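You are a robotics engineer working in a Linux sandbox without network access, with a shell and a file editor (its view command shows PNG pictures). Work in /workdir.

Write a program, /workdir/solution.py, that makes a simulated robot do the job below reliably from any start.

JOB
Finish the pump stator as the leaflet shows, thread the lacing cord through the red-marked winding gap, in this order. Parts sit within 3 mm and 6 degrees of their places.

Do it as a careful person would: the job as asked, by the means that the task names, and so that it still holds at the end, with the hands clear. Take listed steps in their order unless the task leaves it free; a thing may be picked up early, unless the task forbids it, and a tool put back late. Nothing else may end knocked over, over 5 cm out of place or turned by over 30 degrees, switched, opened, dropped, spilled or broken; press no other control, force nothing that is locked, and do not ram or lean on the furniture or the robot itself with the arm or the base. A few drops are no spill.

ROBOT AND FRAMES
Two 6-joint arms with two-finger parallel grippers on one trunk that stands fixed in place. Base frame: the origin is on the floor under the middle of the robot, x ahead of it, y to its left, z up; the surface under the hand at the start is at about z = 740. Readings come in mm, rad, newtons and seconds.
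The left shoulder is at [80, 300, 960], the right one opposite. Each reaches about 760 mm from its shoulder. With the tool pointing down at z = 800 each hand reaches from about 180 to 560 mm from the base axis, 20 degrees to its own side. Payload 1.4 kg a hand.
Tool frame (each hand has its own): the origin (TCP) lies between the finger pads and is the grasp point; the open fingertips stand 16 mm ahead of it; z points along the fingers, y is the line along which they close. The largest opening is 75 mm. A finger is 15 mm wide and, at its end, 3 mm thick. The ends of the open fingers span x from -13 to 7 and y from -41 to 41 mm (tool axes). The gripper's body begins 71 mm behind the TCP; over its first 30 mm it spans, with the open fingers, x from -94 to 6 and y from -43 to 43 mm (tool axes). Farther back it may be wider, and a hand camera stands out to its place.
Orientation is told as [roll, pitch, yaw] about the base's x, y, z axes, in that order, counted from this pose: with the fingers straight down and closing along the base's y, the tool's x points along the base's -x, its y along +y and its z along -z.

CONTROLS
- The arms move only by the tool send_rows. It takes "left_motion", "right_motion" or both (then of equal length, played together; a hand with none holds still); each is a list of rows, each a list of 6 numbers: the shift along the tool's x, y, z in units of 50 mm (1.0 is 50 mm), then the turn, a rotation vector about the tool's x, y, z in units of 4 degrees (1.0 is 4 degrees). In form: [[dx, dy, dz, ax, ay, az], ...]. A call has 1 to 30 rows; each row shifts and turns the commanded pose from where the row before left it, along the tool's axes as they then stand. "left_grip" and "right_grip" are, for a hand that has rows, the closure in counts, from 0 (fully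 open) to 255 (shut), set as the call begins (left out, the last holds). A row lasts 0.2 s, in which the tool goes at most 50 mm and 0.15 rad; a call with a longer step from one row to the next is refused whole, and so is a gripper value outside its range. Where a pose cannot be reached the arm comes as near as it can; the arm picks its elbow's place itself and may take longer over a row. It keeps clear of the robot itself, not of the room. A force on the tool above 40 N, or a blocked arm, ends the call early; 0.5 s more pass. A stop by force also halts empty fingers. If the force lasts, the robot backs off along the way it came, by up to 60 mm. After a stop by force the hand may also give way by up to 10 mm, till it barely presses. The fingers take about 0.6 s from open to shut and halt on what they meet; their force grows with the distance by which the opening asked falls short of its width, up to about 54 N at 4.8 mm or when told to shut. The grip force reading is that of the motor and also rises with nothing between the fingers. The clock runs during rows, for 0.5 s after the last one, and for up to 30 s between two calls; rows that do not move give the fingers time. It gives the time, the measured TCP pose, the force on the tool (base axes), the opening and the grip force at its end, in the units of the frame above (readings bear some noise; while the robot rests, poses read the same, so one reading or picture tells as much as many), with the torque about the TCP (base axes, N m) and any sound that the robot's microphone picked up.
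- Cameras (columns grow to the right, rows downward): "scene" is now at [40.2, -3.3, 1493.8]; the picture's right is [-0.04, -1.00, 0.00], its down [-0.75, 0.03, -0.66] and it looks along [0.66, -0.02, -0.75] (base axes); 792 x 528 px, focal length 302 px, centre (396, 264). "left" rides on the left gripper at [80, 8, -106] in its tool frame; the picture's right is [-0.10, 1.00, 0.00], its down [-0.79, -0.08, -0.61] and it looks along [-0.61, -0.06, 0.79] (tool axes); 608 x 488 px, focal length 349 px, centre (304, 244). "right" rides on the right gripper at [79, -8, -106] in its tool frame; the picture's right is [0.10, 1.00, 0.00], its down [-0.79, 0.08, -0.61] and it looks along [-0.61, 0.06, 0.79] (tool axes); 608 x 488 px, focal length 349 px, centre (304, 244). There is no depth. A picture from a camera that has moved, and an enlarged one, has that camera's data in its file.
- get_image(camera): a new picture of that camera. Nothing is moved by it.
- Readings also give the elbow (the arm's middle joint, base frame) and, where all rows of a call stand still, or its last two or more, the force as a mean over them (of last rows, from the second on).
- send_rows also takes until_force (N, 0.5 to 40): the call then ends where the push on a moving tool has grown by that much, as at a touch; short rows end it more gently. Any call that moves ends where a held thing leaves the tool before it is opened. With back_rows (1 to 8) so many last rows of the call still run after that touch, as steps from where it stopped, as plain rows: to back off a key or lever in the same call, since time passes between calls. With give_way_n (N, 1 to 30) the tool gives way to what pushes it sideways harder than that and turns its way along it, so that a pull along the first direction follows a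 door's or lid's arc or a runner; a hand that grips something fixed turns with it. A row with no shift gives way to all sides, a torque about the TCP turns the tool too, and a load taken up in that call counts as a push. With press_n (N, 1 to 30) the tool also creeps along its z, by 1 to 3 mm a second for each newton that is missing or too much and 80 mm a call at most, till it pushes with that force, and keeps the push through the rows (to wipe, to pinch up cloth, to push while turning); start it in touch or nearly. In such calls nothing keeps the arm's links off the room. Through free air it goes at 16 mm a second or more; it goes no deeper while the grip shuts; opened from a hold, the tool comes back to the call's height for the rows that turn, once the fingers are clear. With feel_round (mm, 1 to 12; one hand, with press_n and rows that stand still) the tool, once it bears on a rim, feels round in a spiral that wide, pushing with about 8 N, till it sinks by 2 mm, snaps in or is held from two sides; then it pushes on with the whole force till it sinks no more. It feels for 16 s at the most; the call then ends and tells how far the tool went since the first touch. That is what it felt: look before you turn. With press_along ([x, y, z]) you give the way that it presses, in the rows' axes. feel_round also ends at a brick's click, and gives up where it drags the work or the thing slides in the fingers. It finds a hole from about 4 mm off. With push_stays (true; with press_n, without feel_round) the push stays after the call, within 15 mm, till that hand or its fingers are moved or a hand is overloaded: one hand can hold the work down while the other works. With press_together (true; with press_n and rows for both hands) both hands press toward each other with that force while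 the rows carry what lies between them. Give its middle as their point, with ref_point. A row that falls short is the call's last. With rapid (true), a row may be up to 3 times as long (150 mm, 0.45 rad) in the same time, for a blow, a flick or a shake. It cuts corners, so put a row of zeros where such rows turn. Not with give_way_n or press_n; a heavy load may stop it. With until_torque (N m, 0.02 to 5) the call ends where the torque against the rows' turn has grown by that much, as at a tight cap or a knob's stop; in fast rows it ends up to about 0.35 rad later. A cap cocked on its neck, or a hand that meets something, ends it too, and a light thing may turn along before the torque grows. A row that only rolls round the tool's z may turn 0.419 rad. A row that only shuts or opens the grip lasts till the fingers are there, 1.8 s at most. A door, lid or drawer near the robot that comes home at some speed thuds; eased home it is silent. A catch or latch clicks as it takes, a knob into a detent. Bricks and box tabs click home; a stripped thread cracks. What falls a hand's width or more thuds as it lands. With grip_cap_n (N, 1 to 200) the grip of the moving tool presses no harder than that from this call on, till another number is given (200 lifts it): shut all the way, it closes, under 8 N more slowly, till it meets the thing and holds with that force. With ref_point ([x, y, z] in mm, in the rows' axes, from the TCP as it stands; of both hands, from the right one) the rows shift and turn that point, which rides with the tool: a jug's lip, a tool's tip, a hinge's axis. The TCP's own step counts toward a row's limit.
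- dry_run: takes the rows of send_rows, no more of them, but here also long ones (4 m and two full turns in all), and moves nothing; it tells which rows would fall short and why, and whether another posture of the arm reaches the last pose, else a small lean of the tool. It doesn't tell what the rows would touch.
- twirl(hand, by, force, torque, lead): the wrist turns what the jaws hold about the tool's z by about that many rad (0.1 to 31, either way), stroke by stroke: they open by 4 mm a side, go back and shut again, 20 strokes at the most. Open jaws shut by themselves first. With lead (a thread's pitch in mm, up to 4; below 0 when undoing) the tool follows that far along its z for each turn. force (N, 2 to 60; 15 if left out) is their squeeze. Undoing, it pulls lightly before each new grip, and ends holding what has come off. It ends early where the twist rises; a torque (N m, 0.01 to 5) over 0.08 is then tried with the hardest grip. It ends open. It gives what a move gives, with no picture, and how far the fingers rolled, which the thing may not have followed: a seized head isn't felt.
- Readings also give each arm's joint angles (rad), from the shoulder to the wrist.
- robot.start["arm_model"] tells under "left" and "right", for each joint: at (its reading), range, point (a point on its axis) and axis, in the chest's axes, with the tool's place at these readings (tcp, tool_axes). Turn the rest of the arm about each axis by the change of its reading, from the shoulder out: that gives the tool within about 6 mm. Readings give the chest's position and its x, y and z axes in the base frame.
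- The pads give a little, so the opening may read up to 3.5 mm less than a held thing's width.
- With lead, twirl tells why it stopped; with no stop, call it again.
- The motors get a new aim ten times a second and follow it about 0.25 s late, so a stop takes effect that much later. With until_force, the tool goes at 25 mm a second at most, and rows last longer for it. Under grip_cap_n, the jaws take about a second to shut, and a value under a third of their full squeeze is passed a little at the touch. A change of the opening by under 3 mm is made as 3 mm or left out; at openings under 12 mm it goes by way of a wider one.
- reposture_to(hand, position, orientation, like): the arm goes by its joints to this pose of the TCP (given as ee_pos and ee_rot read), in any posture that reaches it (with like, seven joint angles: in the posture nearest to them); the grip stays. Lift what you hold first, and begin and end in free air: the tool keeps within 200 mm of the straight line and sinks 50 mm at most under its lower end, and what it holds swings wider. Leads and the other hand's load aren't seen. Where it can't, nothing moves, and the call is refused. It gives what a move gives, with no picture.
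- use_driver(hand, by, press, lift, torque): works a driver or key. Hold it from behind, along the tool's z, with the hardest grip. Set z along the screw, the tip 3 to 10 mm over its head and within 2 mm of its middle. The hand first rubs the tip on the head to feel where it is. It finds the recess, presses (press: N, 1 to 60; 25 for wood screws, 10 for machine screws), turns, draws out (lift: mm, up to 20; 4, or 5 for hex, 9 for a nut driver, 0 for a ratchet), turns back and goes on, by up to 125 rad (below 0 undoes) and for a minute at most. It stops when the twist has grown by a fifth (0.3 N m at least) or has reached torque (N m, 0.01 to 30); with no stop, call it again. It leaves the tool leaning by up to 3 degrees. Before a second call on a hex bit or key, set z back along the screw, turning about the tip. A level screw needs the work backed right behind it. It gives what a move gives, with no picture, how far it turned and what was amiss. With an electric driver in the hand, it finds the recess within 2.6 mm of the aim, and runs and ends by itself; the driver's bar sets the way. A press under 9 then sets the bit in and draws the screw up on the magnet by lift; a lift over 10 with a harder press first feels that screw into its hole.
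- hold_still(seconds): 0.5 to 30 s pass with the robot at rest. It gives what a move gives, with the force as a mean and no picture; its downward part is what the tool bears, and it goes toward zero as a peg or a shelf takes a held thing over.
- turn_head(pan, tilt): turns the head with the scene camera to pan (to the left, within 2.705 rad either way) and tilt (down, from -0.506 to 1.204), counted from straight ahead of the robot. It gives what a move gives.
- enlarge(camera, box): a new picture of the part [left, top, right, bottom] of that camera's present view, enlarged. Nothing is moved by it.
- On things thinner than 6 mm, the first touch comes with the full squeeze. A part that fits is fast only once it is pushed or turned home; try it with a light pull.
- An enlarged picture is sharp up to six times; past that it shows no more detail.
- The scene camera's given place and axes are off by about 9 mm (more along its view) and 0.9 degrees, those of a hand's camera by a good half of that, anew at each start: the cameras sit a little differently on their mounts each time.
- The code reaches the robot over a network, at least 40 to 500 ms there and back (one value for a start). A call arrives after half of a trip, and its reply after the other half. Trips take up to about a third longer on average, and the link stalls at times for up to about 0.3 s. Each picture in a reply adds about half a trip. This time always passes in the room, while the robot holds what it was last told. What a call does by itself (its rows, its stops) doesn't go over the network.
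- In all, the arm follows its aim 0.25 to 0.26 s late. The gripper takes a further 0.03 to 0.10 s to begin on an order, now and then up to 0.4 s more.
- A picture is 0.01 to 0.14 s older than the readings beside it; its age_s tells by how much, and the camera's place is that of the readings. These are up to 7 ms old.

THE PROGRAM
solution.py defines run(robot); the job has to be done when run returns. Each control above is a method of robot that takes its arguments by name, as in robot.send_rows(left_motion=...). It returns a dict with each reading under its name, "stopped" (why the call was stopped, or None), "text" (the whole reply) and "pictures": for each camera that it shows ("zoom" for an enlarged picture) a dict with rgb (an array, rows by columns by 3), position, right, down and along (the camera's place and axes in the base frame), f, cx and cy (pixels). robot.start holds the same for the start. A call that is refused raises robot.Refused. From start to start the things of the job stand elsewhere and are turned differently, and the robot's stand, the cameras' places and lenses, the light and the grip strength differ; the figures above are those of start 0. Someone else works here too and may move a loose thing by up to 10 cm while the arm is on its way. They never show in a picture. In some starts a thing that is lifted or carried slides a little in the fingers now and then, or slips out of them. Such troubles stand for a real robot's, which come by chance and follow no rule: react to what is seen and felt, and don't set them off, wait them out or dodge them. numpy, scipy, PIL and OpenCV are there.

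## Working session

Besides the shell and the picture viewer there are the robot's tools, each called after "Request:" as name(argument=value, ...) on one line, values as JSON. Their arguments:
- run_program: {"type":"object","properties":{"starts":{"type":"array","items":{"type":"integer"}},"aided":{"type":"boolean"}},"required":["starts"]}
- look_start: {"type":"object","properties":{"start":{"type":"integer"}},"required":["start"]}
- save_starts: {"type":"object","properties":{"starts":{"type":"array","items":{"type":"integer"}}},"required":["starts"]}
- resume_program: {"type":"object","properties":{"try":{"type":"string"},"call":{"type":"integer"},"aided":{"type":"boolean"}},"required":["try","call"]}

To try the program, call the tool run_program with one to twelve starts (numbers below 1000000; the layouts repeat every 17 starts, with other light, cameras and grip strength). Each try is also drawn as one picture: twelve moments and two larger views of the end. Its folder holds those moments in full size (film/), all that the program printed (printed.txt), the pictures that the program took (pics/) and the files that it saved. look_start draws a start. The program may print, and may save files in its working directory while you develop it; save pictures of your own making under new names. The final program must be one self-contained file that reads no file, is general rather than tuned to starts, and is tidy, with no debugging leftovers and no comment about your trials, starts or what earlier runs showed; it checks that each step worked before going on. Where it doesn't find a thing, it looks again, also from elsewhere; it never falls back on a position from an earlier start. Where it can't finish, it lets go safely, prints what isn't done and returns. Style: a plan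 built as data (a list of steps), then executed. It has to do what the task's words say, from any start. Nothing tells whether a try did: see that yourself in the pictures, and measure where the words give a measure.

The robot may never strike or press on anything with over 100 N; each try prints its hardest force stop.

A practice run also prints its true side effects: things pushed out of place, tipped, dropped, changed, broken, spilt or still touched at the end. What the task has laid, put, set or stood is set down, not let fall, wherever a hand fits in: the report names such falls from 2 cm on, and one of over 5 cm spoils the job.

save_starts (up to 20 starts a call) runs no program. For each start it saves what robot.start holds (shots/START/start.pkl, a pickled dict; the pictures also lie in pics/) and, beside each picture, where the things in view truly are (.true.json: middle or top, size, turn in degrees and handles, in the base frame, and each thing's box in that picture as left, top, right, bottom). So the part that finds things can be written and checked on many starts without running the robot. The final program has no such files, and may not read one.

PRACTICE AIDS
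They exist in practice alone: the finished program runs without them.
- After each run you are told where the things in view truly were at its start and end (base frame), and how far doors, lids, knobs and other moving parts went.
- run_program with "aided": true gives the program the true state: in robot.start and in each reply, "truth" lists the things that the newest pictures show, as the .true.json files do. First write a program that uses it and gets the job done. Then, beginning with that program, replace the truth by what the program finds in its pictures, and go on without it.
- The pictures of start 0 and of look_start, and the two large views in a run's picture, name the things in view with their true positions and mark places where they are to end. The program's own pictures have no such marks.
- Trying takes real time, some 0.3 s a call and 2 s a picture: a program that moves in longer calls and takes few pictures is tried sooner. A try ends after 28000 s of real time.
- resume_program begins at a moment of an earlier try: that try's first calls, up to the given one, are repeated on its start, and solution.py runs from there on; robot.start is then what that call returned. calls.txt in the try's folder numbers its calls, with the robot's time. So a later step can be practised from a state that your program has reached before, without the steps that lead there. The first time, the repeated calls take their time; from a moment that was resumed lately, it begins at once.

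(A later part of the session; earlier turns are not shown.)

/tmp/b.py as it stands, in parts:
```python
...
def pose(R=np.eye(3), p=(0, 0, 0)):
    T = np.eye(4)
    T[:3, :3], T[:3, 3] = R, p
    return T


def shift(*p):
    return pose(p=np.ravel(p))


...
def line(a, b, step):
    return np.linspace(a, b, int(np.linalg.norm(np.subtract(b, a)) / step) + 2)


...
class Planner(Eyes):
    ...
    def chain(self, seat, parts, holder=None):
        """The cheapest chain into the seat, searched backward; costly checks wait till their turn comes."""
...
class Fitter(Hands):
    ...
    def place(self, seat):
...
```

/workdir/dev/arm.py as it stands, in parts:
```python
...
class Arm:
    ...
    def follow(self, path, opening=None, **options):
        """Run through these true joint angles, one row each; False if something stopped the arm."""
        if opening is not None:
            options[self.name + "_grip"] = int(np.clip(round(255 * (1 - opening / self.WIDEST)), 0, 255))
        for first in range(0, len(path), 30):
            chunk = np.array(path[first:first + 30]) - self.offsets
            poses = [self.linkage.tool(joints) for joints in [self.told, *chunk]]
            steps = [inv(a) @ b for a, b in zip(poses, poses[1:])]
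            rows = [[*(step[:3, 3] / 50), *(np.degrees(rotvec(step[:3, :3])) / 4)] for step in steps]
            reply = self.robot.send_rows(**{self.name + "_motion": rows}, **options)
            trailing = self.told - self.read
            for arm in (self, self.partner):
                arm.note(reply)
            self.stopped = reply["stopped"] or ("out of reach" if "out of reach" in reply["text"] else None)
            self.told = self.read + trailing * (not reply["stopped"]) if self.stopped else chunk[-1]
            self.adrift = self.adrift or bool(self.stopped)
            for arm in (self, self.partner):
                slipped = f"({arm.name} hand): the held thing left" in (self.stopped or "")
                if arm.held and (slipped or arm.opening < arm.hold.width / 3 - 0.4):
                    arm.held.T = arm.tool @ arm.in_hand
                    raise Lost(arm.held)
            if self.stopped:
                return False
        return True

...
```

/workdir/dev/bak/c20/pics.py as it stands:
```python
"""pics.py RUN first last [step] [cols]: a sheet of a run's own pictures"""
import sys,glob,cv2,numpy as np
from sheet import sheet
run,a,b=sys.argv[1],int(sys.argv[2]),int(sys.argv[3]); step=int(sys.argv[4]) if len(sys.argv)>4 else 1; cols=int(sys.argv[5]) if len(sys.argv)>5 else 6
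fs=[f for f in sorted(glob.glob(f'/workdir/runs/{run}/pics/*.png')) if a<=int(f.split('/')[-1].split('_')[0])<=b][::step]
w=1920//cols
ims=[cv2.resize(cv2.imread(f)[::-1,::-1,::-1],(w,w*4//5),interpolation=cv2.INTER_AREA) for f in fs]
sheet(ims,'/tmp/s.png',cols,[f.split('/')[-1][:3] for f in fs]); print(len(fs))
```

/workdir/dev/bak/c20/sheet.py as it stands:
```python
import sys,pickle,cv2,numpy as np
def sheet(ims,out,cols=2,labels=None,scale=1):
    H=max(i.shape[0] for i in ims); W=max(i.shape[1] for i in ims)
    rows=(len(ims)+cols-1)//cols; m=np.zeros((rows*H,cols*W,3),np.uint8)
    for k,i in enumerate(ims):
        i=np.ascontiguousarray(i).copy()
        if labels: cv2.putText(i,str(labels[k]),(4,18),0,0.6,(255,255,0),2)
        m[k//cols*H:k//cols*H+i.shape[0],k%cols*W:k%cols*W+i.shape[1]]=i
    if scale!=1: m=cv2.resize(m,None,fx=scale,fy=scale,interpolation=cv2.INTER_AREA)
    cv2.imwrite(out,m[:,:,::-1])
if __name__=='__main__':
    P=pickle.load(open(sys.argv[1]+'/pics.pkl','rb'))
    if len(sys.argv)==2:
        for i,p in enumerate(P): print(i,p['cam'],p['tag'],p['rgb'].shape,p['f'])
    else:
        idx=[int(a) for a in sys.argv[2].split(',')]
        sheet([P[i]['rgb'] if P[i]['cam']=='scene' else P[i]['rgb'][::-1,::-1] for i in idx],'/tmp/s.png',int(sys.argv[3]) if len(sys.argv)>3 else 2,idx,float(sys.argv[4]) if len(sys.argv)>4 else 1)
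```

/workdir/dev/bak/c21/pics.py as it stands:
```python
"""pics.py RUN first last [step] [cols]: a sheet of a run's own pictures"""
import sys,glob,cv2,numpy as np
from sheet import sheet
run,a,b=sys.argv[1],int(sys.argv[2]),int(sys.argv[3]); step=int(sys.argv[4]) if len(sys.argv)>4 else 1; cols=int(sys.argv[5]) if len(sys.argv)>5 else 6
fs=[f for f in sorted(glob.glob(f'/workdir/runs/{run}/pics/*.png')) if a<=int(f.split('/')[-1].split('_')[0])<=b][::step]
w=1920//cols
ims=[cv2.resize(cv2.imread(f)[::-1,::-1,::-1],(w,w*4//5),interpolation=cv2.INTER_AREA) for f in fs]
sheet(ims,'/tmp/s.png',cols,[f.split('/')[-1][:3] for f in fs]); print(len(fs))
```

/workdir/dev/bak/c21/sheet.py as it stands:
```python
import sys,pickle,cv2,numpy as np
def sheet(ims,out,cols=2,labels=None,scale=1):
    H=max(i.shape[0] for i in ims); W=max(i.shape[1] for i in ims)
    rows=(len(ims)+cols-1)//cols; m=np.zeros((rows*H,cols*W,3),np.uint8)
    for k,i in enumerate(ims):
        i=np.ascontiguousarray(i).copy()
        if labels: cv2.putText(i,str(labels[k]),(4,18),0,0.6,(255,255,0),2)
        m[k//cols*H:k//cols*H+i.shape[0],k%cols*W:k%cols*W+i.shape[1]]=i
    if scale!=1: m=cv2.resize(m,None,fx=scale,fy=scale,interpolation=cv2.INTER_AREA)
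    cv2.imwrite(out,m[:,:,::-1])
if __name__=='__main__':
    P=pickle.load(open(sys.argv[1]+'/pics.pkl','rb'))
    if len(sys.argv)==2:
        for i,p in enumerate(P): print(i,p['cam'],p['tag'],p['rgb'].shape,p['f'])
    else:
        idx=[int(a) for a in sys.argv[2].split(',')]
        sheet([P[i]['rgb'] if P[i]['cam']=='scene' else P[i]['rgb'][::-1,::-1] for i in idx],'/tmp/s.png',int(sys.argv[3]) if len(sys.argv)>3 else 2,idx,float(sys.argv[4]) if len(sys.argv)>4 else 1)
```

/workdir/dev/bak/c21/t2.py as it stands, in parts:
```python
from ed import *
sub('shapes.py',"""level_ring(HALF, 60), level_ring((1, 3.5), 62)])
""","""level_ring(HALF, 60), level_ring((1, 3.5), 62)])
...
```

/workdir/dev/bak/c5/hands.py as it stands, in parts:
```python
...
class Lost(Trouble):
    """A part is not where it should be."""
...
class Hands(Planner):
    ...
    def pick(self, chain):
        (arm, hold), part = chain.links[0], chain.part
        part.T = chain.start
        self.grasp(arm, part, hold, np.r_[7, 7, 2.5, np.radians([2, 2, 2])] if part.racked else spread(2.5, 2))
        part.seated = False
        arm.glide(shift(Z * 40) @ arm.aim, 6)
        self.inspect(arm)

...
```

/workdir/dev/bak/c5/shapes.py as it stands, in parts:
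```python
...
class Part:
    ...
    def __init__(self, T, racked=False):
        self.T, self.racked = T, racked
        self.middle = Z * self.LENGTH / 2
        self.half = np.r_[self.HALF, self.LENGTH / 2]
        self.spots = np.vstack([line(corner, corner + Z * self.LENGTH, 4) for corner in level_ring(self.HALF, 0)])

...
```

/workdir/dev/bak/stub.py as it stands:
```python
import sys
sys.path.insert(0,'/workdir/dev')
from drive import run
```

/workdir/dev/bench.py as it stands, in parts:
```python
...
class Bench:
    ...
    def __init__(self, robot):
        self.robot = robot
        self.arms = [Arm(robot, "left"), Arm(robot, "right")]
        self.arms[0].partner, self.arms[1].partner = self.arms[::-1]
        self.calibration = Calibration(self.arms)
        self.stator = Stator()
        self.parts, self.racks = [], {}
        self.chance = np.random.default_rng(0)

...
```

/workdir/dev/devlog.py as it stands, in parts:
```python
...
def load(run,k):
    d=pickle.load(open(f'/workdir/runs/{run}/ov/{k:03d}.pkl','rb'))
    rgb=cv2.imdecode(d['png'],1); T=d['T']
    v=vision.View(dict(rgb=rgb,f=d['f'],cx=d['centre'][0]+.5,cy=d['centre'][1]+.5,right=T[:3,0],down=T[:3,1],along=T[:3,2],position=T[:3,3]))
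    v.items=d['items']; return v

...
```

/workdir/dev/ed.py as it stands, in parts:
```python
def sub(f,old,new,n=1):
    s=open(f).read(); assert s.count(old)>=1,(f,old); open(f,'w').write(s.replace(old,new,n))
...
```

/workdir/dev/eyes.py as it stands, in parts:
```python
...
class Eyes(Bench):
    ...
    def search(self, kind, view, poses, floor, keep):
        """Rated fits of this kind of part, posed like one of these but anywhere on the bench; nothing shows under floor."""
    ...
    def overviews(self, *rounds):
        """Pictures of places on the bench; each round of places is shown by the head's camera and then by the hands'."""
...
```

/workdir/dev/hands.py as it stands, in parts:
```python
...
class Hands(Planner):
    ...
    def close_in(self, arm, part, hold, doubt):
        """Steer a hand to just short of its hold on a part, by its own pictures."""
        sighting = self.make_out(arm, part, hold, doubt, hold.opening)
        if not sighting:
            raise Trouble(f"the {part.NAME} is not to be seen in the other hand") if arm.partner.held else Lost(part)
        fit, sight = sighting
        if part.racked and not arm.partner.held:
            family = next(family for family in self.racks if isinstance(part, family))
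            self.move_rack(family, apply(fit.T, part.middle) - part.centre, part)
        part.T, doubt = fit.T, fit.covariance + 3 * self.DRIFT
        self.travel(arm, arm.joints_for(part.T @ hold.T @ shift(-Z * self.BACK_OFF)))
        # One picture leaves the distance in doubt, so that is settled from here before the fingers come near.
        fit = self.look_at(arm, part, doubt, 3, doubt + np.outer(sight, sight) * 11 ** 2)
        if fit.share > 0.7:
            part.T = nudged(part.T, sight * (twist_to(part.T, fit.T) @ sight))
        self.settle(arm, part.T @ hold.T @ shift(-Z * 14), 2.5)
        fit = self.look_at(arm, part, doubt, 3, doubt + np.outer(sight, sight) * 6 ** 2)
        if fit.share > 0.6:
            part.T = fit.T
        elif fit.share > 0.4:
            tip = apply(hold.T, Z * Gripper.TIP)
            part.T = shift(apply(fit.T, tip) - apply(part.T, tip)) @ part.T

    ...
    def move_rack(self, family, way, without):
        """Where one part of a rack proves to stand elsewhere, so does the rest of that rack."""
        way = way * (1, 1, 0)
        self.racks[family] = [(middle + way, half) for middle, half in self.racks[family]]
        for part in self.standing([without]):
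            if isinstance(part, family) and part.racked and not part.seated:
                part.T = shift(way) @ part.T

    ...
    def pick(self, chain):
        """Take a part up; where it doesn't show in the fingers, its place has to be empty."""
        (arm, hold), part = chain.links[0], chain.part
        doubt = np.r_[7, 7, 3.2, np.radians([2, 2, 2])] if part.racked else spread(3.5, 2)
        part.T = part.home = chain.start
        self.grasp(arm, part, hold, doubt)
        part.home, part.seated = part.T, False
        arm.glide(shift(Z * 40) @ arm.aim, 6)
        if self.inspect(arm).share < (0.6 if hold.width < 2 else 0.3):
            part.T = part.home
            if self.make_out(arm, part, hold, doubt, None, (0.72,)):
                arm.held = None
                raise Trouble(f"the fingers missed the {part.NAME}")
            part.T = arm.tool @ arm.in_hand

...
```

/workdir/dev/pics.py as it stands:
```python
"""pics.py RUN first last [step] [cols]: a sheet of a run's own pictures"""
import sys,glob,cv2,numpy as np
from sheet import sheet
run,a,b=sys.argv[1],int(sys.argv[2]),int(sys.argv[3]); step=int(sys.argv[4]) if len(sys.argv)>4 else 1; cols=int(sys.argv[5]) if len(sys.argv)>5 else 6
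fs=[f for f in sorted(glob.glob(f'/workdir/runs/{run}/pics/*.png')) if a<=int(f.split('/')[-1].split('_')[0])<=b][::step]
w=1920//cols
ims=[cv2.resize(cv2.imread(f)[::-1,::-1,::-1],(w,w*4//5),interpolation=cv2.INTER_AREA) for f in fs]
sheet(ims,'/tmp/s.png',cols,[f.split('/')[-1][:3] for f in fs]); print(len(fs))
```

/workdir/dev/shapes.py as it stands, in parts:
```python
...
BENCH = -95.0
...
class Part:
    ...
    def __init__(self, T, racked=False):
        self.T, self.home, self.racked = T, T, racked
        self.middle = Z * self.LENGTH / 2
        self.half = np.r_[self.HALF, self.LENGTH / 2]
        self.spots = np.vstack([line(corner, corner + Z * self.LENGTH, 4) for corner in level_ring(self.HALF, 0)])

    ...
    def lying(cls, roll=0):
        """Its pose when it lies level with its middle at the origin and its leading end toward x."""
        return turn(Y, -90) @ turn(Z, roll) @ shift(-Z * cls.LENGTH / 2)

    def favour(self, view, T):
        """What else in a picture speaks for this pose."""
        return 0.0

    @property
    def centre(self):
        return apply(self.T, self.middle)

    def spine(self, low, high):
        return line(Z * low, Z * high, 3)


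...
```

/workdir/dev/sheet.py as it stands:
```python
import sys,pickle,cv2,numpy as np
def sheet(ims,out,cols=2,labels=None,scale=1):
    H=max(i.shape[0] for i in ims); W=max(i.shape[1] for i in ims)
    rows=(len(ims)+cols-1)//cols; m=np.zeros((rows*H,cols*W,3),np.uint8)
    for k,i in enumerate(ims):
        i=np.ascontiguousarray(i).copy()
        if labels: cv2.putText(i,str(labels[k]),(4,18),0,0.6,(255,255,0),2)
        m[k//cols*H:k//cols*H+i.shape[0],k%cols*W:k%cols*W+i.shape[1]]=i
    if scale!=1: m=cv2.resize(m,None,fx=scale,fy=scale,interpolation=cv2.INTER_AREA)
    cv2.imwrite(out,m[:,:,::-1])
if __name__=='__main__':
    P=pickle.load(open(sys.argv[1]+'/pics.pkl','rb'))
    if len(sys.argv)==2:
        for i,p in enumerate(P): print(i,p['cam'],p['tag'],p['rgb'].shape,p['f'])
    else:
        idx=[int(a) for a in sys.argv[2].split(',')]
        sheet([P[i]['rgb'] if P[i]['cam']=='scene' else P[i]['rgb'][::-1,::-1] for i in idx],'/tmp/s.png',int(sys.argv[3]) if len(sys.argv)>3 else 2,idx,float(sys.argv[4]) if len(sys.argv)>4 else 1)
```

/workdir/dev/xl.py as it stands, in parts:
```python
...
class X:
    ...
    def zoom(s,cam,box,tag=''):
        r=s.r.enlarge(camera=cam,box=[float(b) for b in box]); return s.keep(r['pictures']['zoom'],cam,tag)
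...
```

View /tmp/s1.png

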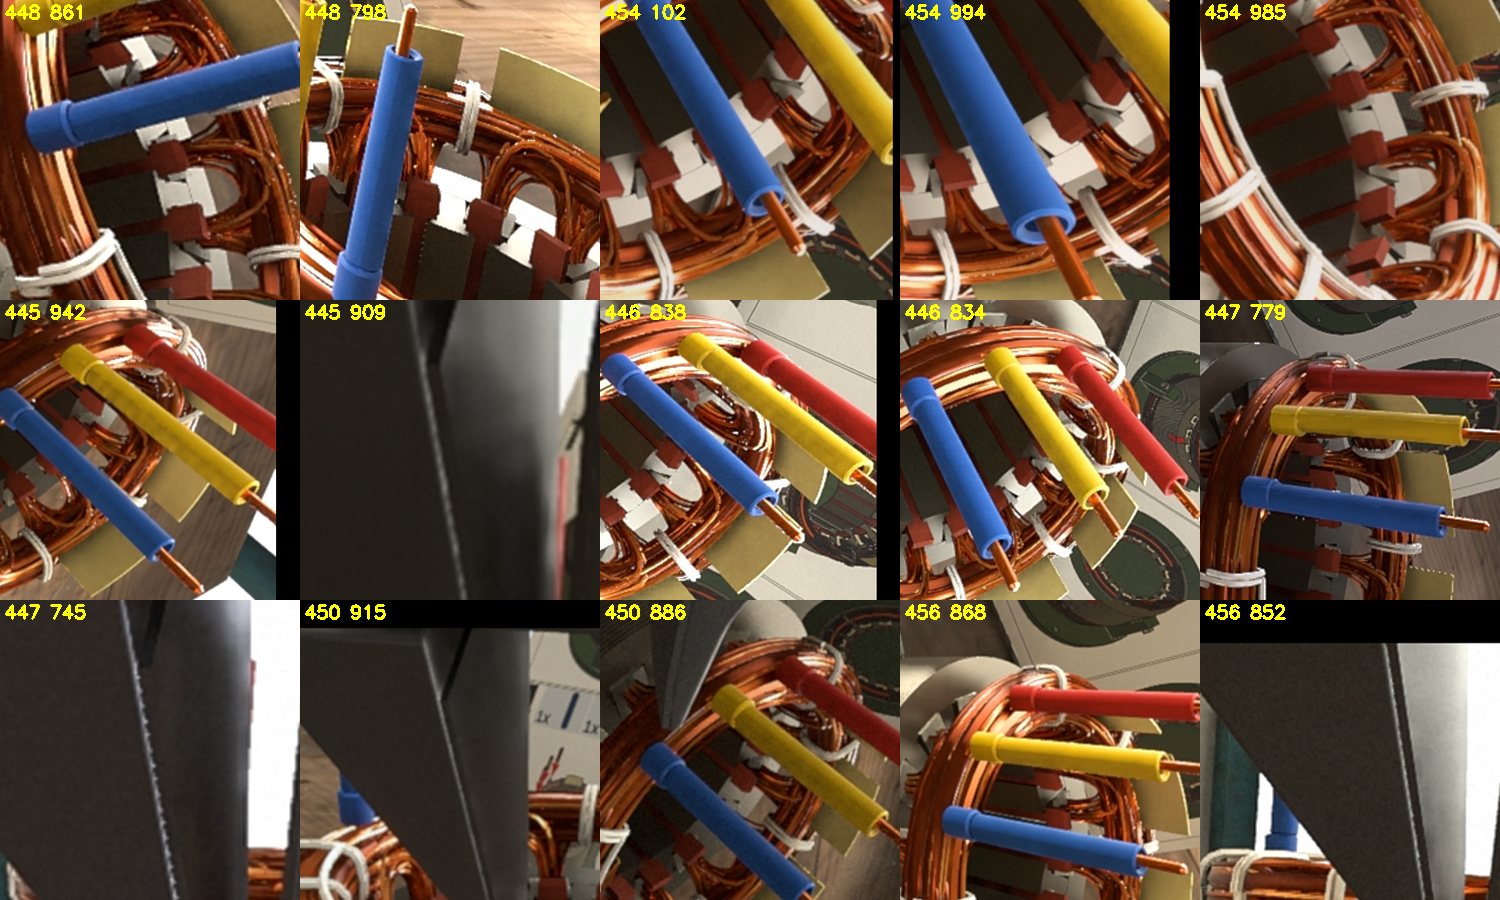

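View /tmp/s.png

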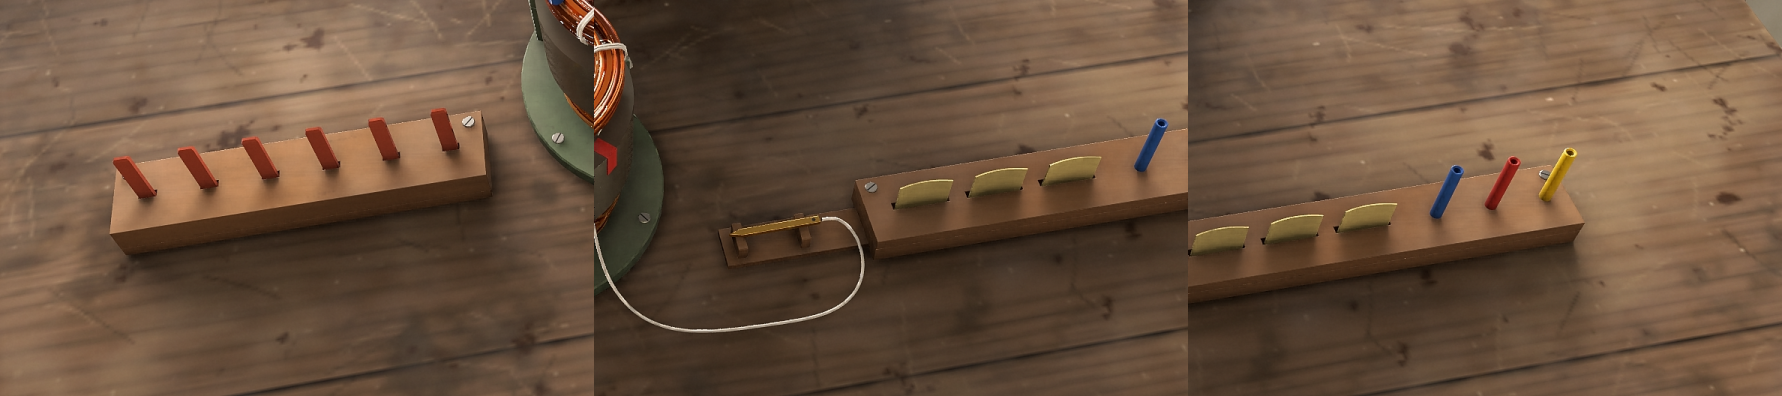

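```bash
cd /workdir/dev; for d in ../runs/074_*; do case $d in *453) ;; *) rm -rf $d/pics;; esac; done; ./py - <<'E'
import glob,json,numpy as np
calls=[l.split() for l in open('/workdir/runs/074_start453/calls.txt')]
en=[c for c in calls if c[-1]=='enlarge']
fs=sorted(glob.glob('/workdir/runs/074_start453/pics/*zoom.json'),key=lambda f:int(f.split('/')[-1].split('_')[0]))
print(len(en),len(fs)); last=None;out=[]
for c,f in zip(en,fs):
    j=json.load(open(f)); p=np.array(j['position']); w,h=(792,528) if p[2]>1400 else (608,488)
    d=np.array(j['along'])+np.array(j['right'])*(w/2-j['cx'])/j['f']+np.array(j['down'])*(h/2-j['cy'])/j['f']
    d/=np.linalg.norm(d); s=np.array([595,-55,860])-p
    k='head' if p[2]>1400 else 'stator' if np.linalg.norm(s-s@d*d)<75 else 'other'
    if k!=last: out.append(f"{k} c{c[0]} t{float(c[1]):.0f} p{f.split('/')[-1][:3]}"+(str((p+d*(779-p[2])/d[2])[:2].round().astype(int)) if k!='stator' else ''))
    last=k
print('; '.join(out))
E
```

```text
355 355
other c1 t0 p001[484 291]; head c6 t6 p007[673 -64]; stator c8 t14 p010; head c30 t91 p040[522 179]; other c35 t103 p047[540  99]; stator c48 t129 p063; other c49 t131 p064[-1223 -3147]; stator c50 t132 p066; other c81 t176 p102[571 103]; stator c95 t206 p119; other c96 t208 p120[ -948 -1226]; stator c97 t209 p121; other c129 t255 p156[567 149]; stator c143 t281 p172; other c144 t282 p173[-602 -366]; stator c145 t283 p174; other c176 t321 p207[618 275]; stator c188 t352 p221; other c189 t354 p222[-362  166]; stator c190 t355 p223; other c220 t392 p255[706 278]; stator c240 t435 p277; other c241 t436 p278[-236  547]; stator c242 t437 p279; head c292 t501 p332[552 171]; other c294 t505 p334[561 197]; head c296 t509 p336[492 145]; other c299 t515 p339[566 274]; head c300 t515 p340[492 343]; other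 c305 t520 p345[513 129]; head c320 t549 p361[643 -53]; other c326 t556 p367[ 502 -229]; head c327 t559 p368[ 344 -251]; stator c332 t565 p374; other c334 t567 p376[376 369]; head c362 t626 p406[552 171]; other c364 t631 p408[578 185]; head c366 t635 p410[492 145]; other c369 t640 p413[568 274]; head c370 t641 p414[492 343]; other c375 t646 p419[525 120]; head c388 t670 p433[643 -53]; other c394 t677 p439[ 494 -223]; head c395 t680 p440[ 344 -251]; stator c400 t686 p445; other c402 t688 p447[379 371]; head c430 t750 p477[552 171]; other c432 t754 p479[567 190]; head c434 t758 p481[492 145]; other c438 t768 p485[762  13]; head c441 t774 p488[492 343]; other c446 t779 p494[506 133]; head c459 t806 p507[643 -53]; other c465 t813 p513[ 498 -226]; head c466 t817 p514[ 344 -251]; stator c471 t823 p520; other c473 t826 p522[350 368]; head c503 t885 p553[552 171]; other c505 t889 p555[561 188]; head c507 t894 p557[492 145]; other c510 t899 p560[571 267]; head c511 t900 p561[492 343]; other c514 t904 p564[696 343]; head c515 t906 p565[343 144]; other c518 t910 p568[506 112]; head c531 t936 p582[643 -53]; other c537 t943 p588[ 507 -229]; head c538 t946 p589[ 344 -251]; stator c543 t953 p594; other c545 t955 p596[345 365]; head c573 t1016 p626[552 171]; other c575 t1020 p628[573 192]; head c577 t1025 p630[492 145]; other c580 t1031 p633[568 256]; head c581 t1031 p634[492 343]; other c586 t1036 p639[509 117]; head c599 t1062 p652[643 -53]; other c605 t1069 p658[ 499 -226]; head c606 t1072 p659[ 344 -251]; stator c611 t1078 p665; other c613 t1081 p667[361 375]; head c638 t1128 p692[552 171]; other c640 t1133 p695[589 193]; head c642 t1137 p697[492 145]; other c645 t1145 p700[765  14]; head c648 t1150 p703[492 343]; other c650 t1153 p705[595 183]; head c651 t1153 p706[642 344]; other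 c655 t1158 p710[498 125]; head c668 t1184 p723[643 -53]; other c674 t1191 p729[ 495 -223]; head c675 t1194 p730[ 344 -251]; stator c680 t1200 p736; other c682 t1202 p738[352 372]
```

```bash
cd /workdir/dev; ./py pics.py 074_start453 255 335 2 8; sed -n 262,294p ../runs/074_start453/calls.txt | tr '\n' ';' | sed 's/send_rows/R/g; s/enlarge/E/g; s/ s / /g'
```

```text
17
262 458.0 E;263 460.1 R;264 460.3 E;265 461.0 E;266 463.6 R;267 463.8 E;268 464.5 E;269 466.6 R;270 467.9 R;271 469.1 R;272 470.3 R;273 471.6 R;274 472.8 R;275 474.1 R;276 475.3 R;277 475.4 E;278 476.1 E;279 478.0 R;280 479.2 R;281 480.4 R;282 481.7 R;283 481.8 E;284 482.4 E;285 484.7 R;286 487.4 R;287 487.5 E;288 488.0 E;289 495.6 R;290 496.6 R;291 501.1 R;292 501.2 E;293 505.1 R;294 505.2 E;
```

View /tmp/s.png

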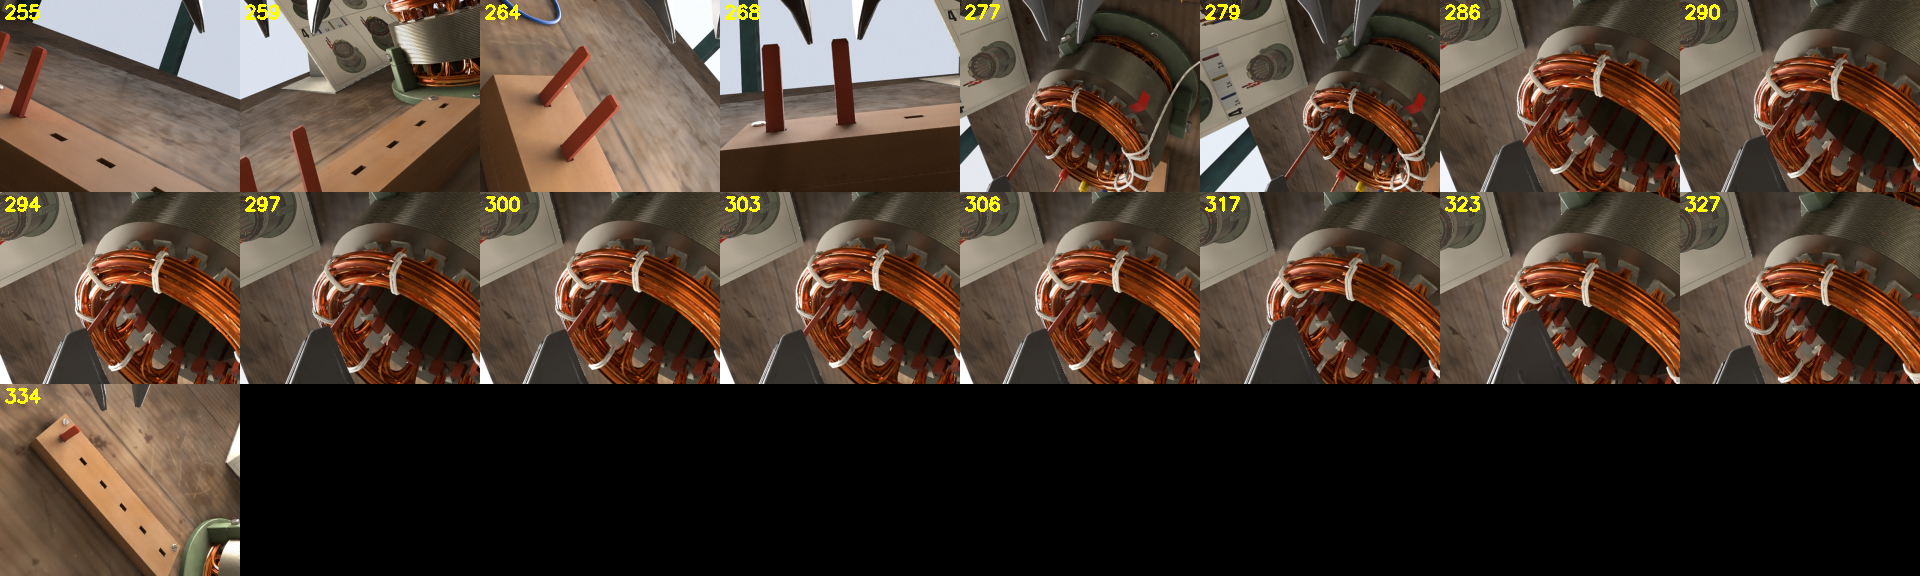

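```bash
cd /workdir/dev; ./py - <<'E'
import glob,cv2
from sheet import sheet
fs=sorted(glob.glob('/workdir/runs/074_start453/pics/*zoom.png'))
n=lambda f:int(f.split('/')[-1][:3])
sel=[]
for a in (47,102,156,207):
    sel+=[f for f in fs if n(f)>=a][:5]
sheet([cv2.resize(cv2.imread(f)[::-1,::-1,::-1],(300,240),interpolation=cv2.INTER_AREA) for f in sel],'/tmp/s.png',5,[str(n(f)) for f in sel])
E
grep -n -A32 "def survey" eyes.py; grep -n -A16 "def find(self" hands.py
```

```text
198:    def survey(self, wanted):
199-        """Find the parts that stand in their racks; wanted tells how many there are of each kind."""
200-        sightings, self.parts = {kind: [] for kind in wanted}, []
201-        places = [(x, y) for x in (-60, -230, 60) for y in (235, -230, -430, 430, 0)]
202-        for number, view in enumerate(self.overviews(places)):
203-            found, strictness = [], 1 if number < len(places) else 0.7
204-            for kind, count in wanted.items():
205-                sightings[kind] += self.search(kind, view, [shift(0, 0, BENCH + kind.FOOT)], BENCH + kind.RACK, 24)
206-                log(kind.NAME, [(round(m, 2), fit.T[:3, 3].round()) for m, fit in sorted(sightings[kind], key=lambda s: -s[0])][:8])
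207-                count += len(found)
208-                for merit, fit in sorted(sightings[kind], key=lambda sighting: -sighting[0]):
209-                    place = fit.T[:2, 3]
210-                    free = all(np.hypot(*(place - part.T[:2, 3])) > 20 for part in found)
211-                    if free and len(found) < count and merit > kind.SURE * strictness:
212-                        found.append(kind(fit.T, racked=True))
213-            if len(found) == sum(wanted.values()):
214-                break
215-        else:
216-            raise Trouble("not all parts are to be seen")
217-        self.parts = found
218-        self.racks = {family: [(np.r_[part.T[:2, 3], BENCH + part.RACK / 2], np.array([25, 28, part.RACK / 2]))
219-                               for part in found if isinstance(part, family)] for family in (Wedge, Separator, Sleeve)}
220-        first = max((middle * (1, 1, 0) for middle, _ in self.racks[Separator]), key=lambda place: place[1])
221-        self.racks[Separator] += [(first + middle + Z * BENCH, np.array(half)) for middle, half in Separator.RACK_END]
222-
223-    def sightings(self, part):
224-        """Poses in which a part may be lying, each with the camera that saw it, searching outward from where it was."""
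225-        place = part.centre[:2]
226-        grid = sorted(itertools.product((-240, -90, 60), range(-400, 401, 200)), key=lambda each: np.linalg.norm(each - place))
227-        poses = [shift(Z * (BENCH + 6)) @ turn(Z, yaw) @ part.lying(roll) for yaw in range(0, 180, 6) for roll in part.ROLLS]
228-        tried = [other.centre for other in self.standing([part])]
229-        for view in self.overviews([place], grid[:6], grid[6:]):
230-            fits = self.search(type(part), view, poses, BENCH, 16)
275:    def find(self, part):
276-        """Search the bench for a lying part; one that lies nowhere may still stand in its rack."""
277-        part.lost = True
278-        for T, camera in itertools.islice(self.sightings(part), 8):
279-            with contextlib.suppress(Lost, Unreachable):
280-                part.T = self.study(type(part)(T), camera, np.hypot(*(apply(T, part.middle) - part.centre)[:2]) > 60)
281-                part.lost = part.racked = part.seated = False
282-                log_truth(part.NAME)
283-                return
284-        if not part.racked:
285-            raise Lost(part)
286-        part.T, part.lost = part.home, False
287-
288-    def way_out(self, part):
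289-        """The level way into the open for a lying part, or None if nothing stands close beside it."""
290-        def gap(way, distance, rise):
291-            return self.hovering(part, shift(way * distance + Z * rise) @ part.T)
```

View /tmp/s.png

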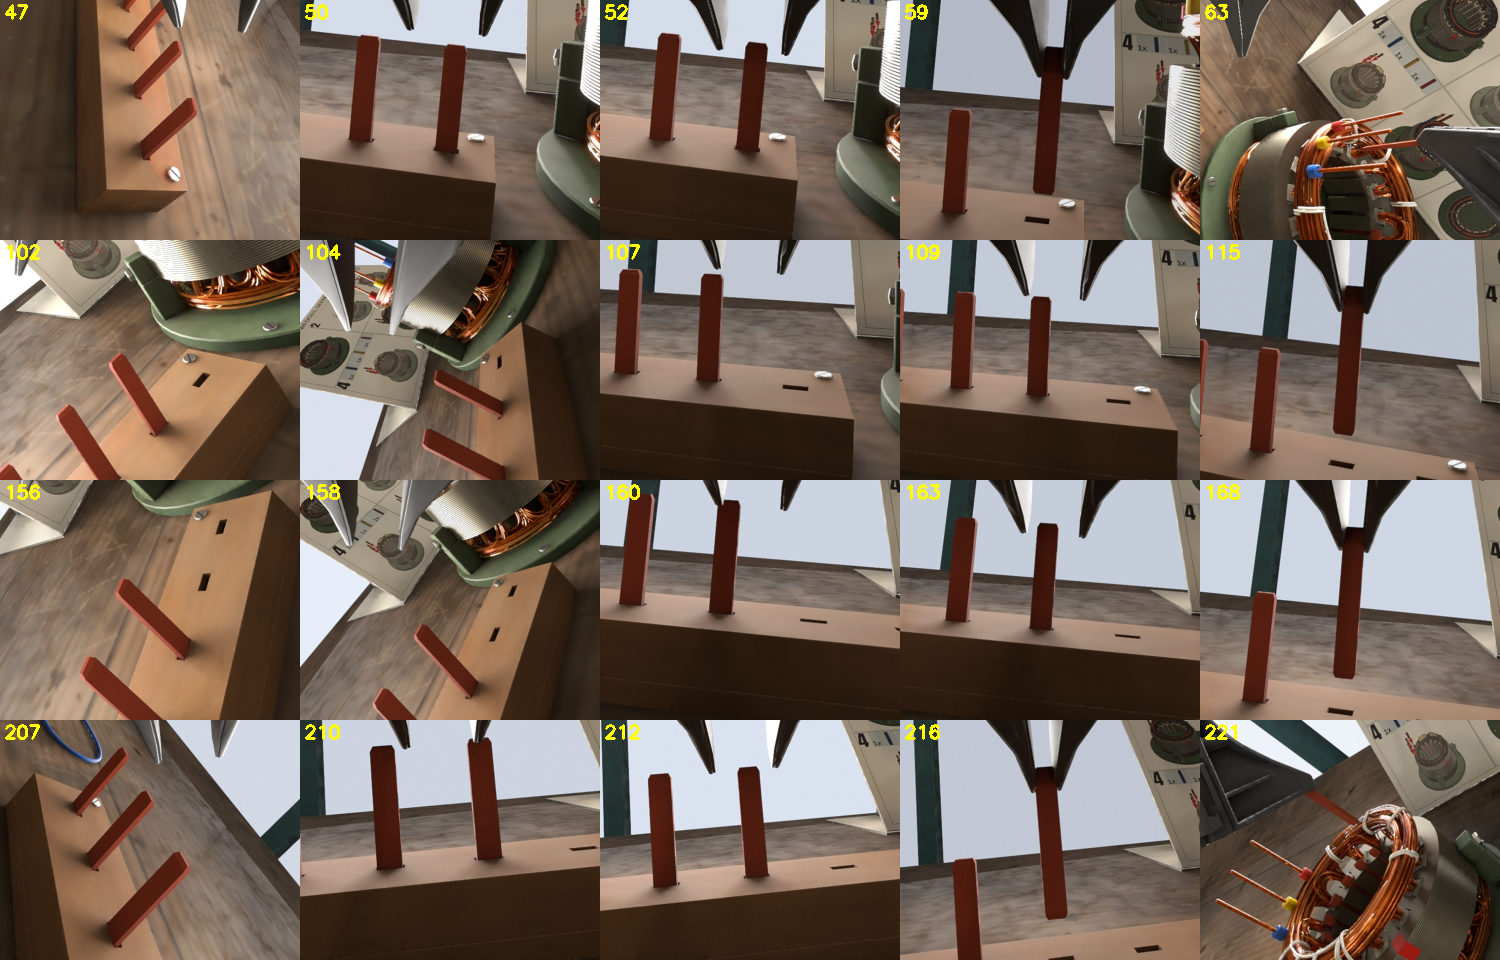

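```bash
cd /workdir/dev; rm -rf ../runs/*/pics; grep -n "\.home\|family" *.py | grep -E "^(shapes|bench|eyes|grips|hands|work|lace|job|arm)\.py" | cut -c1-170; ./py - <<'E'
from ed import sub,cut
sub('shapes.py',"self.T, self.home, self.racked = T, T, racked","self.T, self.racked = T, racked")
sub('shapes.py','''    def spine(self, low, high):
        return line(Z * low, Z * high, 3)
''','''    @property
    def family(self):
        return Sleeve if isinstance(self, Sleeve) else type(self)

    def spine(self, low, high):
        return line(Z * low, Z * high, 3)
''')
sub('bench.py',"self.parts, self.racks = [], {}","self.parts, self.racks, self.berths = [], {}, {}")
sub('eyes.py','''    def survey(self, wanted):
''','''    def uprights(self, kind, view):
        return self.search(kind, view, [shift(0, 0, BENCH + kind.FOOT)], BENCH + kind.RACK, 24)

    def survey(self, wanted):
''')
sub('eyes.py',"sightings[kind] += self.search(kind, view, [shift(0, 0, BENCH + kind.FOOT)], BENCH + kind.RACK, 24)","sightings[kind] += self.uprights(kind, view)")
sub('eyes.py','''        self.racks = {family: [(np.r_[part.T[:2, 3], BENCH + part.RACK / 2], np.array([25, 28, part.RACK / 2]))
                               for part in found if isinstance(part, family)] for family in (Wedge, Separator, Sleeve)}
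        first = max((middle * (1, 1, 0) for middle, _ in self.racks[Separator]), key=lambda place: place[1])
''','''        for family in (Wedge, Separator, Sleeve):
            self.berths[family] = np.array([part.T[:3, 3] * (1, 1, 0) for part in found if part.family is family])
            self.racks[family] = [(berth + Z * (BENCH + family.RACK / 2), np.array([25, 28, family.RACK / 2]))
                                  for berth in self.berths[family]]
        first = max(self.berths[Separator], key=lambda berth: berth[1])
''')
sub('hands.py','''            family = next(family for family in self.racks if isinstance(part, family))
            self.move_rack(family, apply''','''            self.move_rack(part.family, apply''')
sub('hands.py',"if isinstance(part, family) and part.racked","if part.family is family and part.racked")
sub('hands.py',"part.T = part.home = chain.start","part.T = chain.start")
sub('hands.py',"part.home, part.seated = part.T, False","home, part.seated = part.T, False")
sub('hands.py',"            part.T = part.home\n","            part.T = home\n")
sub('hands.py','''    def find(self, part):
''','''    def search_rack(self, part):
        """Look over a part's whole rack for one of its kind, as it may have been mixed up with a neighbour; gives its pose."""
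        berths = self.berths[part.family]
        self.move_rack(part.family, berths[0] - self.racks[part.family][0][0], part)
        for view in self.overviews([berths.mean(0)[:2]]):
            for merit, fit in self.uprights(type(part), view):
                log("rack", part.NAME, merit, fit.T[:2, 3], np.linalg.norm(berths[:, :2] - fit.T[:2, 3], axis=1).min())
                if merit > 0.7 * part.SURE and np.linalg.norm(berths[:, :2] - fit.T[:2, 3], axis=1).min() < 18:
                    return fit.T
        raise Lost(part)

    def find(self, part):
''')
sub('hands.py',"part.T, part.lost = part.home, False","part.T, part.lost = self.search_rack(part), False")
E
grep -n -A34 "def close_in" hands.py | cut -c1-190; grep -n -A12 "def look_at" hands.py | grep log | cut -c1-220; grep -n "log(" eyes.py job.py | cut -c1-220
```

```text
eyes.py:218:        self.racks = {family: [(np.r_[part.T[:2, 3], BENCH + part.RACK / 2], np.array([25, 28, part.RACK / 2]))
eyes.py:219:                               for part in found if isinstance(part, family)] for family in (Wedge, Separator, Sleeve)}
hands.py:95:            family = next(family for family in self.racks if isinstance(part, family))
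hands.py:96:            self.move_rack(family, apply(fit.T, part.middle) - part.centre, part)
hands.py:131:    def move_rack(self, family, way, without):
hands.py:134:        self.racks[family] = [(middle + way, half) for middle, half in self.racks[family]]
hands.py:136:            if isinstance(part, family) and part.racked and not part.seated:
hands.py:173:        part.T = part.home = chain.start
hands.py:175:        part.home, part.seated = part.T, False
hands.py:178:            part.T = part.home
hands.py:286:        part.T, part.lost = part.home, False
shapes.py:156:        self.T, self.home, self.racked = T, T, racked
88:    def close_in(self, arm, part, hold, doubt):
89-        """Steer a hand to just short of its hold on a part, by its own pictures."""
90-        sighting = self.make_out(arm, part, hold, doubt, hold.opening)
91-        if not sighting:
92-            raise Trouble(f"the {part.NAME} is not to be seen in the other hand") if arm.partner.held else Lost(part)
93-        fit, sight = sighting
94-        if part.racked and not arm.partner.held:
95-            self.move_rack(part.family, apply(fit.T, part.middle) - part.centre, part)
96-        part.T, doubt = fit.T, fit.covariance + 3 * self.DRIFT
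97-        self.travel(arm, arm.joints_for(part.T @ hold.T @ shift(-Z * self.BACK_OFF)))
98-        # One picture leaves the distance in doubt, so that is settled from here before the fingers come near.
99-        fit = self.look_at(arm, part, doubt, 3, doubt + np.outer(sight, sight) * 11 ** 2)
100-        if fit.share > 0.7:
101-            part.T = nudged(part.T, sight * (twist_to(part.T, fit.T) @ sight))
102-        self.settle(arm, part.T @ hold.T @ shift(-Z * 14), 2.5)
103-        fit = self.look_at(arm, part, doubt, 3, doubt + np.outer(sight, sight) * 6 ** 2)
104-        if fit.share > 0.6:
105-            part.T = fit.T
106-        elif fit.share > 0.4:
107-            tip = apply(hold.T, Z * Gripper.TIP)
108-            part.T = shift(apply(fit.T, tip) - apply(part.T, tip)) @ part.T
109-
110-    def grasp(self, arm, part, hold, doubt):
111-        """Shut the fingers on a part; the hands may still creep meanwhile, so the hold is read off afterward."""
112-        self.close_in(arm, part, hold, doubt)
113-        offered = inv(arm.partner.tool) @ part.T
114-        self.settle(arm, part.T @ hold.T, 1.2)
115-        log("closing", bool(arm.partner.held), twist_to(HERE, inv(part.T @ hold.T) @ arm.tool))
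116-        shut = any(arm.rest(5 if hold.force > 8 else 14, opening=0, grip_cap_n=hold.force) for _ in range(2))
117-        astray = twist_to(HERE, inv((arm.partner.tool @ offered if arm.partner.held else part.T) @ hold.T) @ arm.tool)
118-        log("closed", arm.opening, astray, arm.force)
119-        if not shut or not -3.5 < arm.opening - hold.width < 2 or arm.opening < min(hold.width - 2, 0.7):
120-            part.lost, part.misses = not (part.racked or arm.partner.held), part.misses + 1
121-            self.back_off(arm, hold.opening)
122-            raise Trouble(f"the fingers missed the {part.NAME}")
55-            log("  wide", fit.share, "->", other.share, other.count, twist_to(part.T, other.T))
57-        log("look", arm.name, part.NAME, fit.share, fit.count, twist_to(part.T, fit.T),
eyes.py:55:            log("  stator wide", fit.share, fit.count, "->", other.share, other.count, twist_to(HERE, other.T))
eyes.py:57:        log("stator", arm.name, fit.share, fit.count, twist_to(HERE, fit.T), view=view, items=[(self.stator, fit.T)])
eyes.py:103:            log("no vantage", arm.name)
eyes.py:105:        log("vantage", arm.name, max(options)[0], len(options), cameras[max(options)[1]][:3, 3] - points.mean(0))
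eyes.py:116:        log("mount", arm.name, fit.share, twist_to(HERE, fit.T), view=view, items=[(Fingers(arm.opening), fit.T)])
eyes.py:137:                log("scene", fit.share, fit.count, fit.T[:3, 3], view=view, items=[(self.stator, fit.T)])
eyes.py:209:                log(kind.NAME, [(round(m, 2), fit.T[:3, 3].round()) for m, fit in sorted(sightings[kind], key=lambda s: -s[0])][:8])
eyes.py:236:            log("lying", part.NAME, [(round(m, 2), round(f.merit, 2), apply(f.T, part.middle).round(), f.T[:3, 2].round(2)) for m, f in fits[:4]],
job.py:68:                log("TROUBLE", trouble, traceback.format_exc(), view=self.photo(None, np.array([-60, -60, -50.0]), 450) if hasattr(self, "head") else None)
```

```bash
cd /workdir/dev; cp bak/stub.py /workdir/solution.py; ./py - <<'E'
import json
W=list(range(5,11));P=[11,12,13];L=[14,15,16];B=list(range(17,22))
c={"all":{"limit":9000,"light":True},
"453":{"skip":P+L+B},
"457":{"skip":P+L+B,"at":{"7":"job.move_rack(Wedge,-36*Y,None)"}},
"458":{"skip":P+L+B,"at":{"7":"job.move_rack(Wedge,36*Y,None)"}},
"459":{"skip":W+L,"at":{"11":"job.move_rack(Separator,48*Y,None)"}},
"460":{"skip":W+L,"at":{"11":"job.move_rack(Separator,-48*Y,None)"}},
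"461":{"skip":W+P+B,"at":{"14":"job.move_rack(Sleeve,-80*X,None)"}},
"462":{"skip":W+P+B,"at":{"14":"job.move_rack(Sleeve,-74*Y,None)"}}}
json.dump(c,open('drive.json','w'))
E
./py -c "import devlog,job; print('ok')"
```

```text
ok
```

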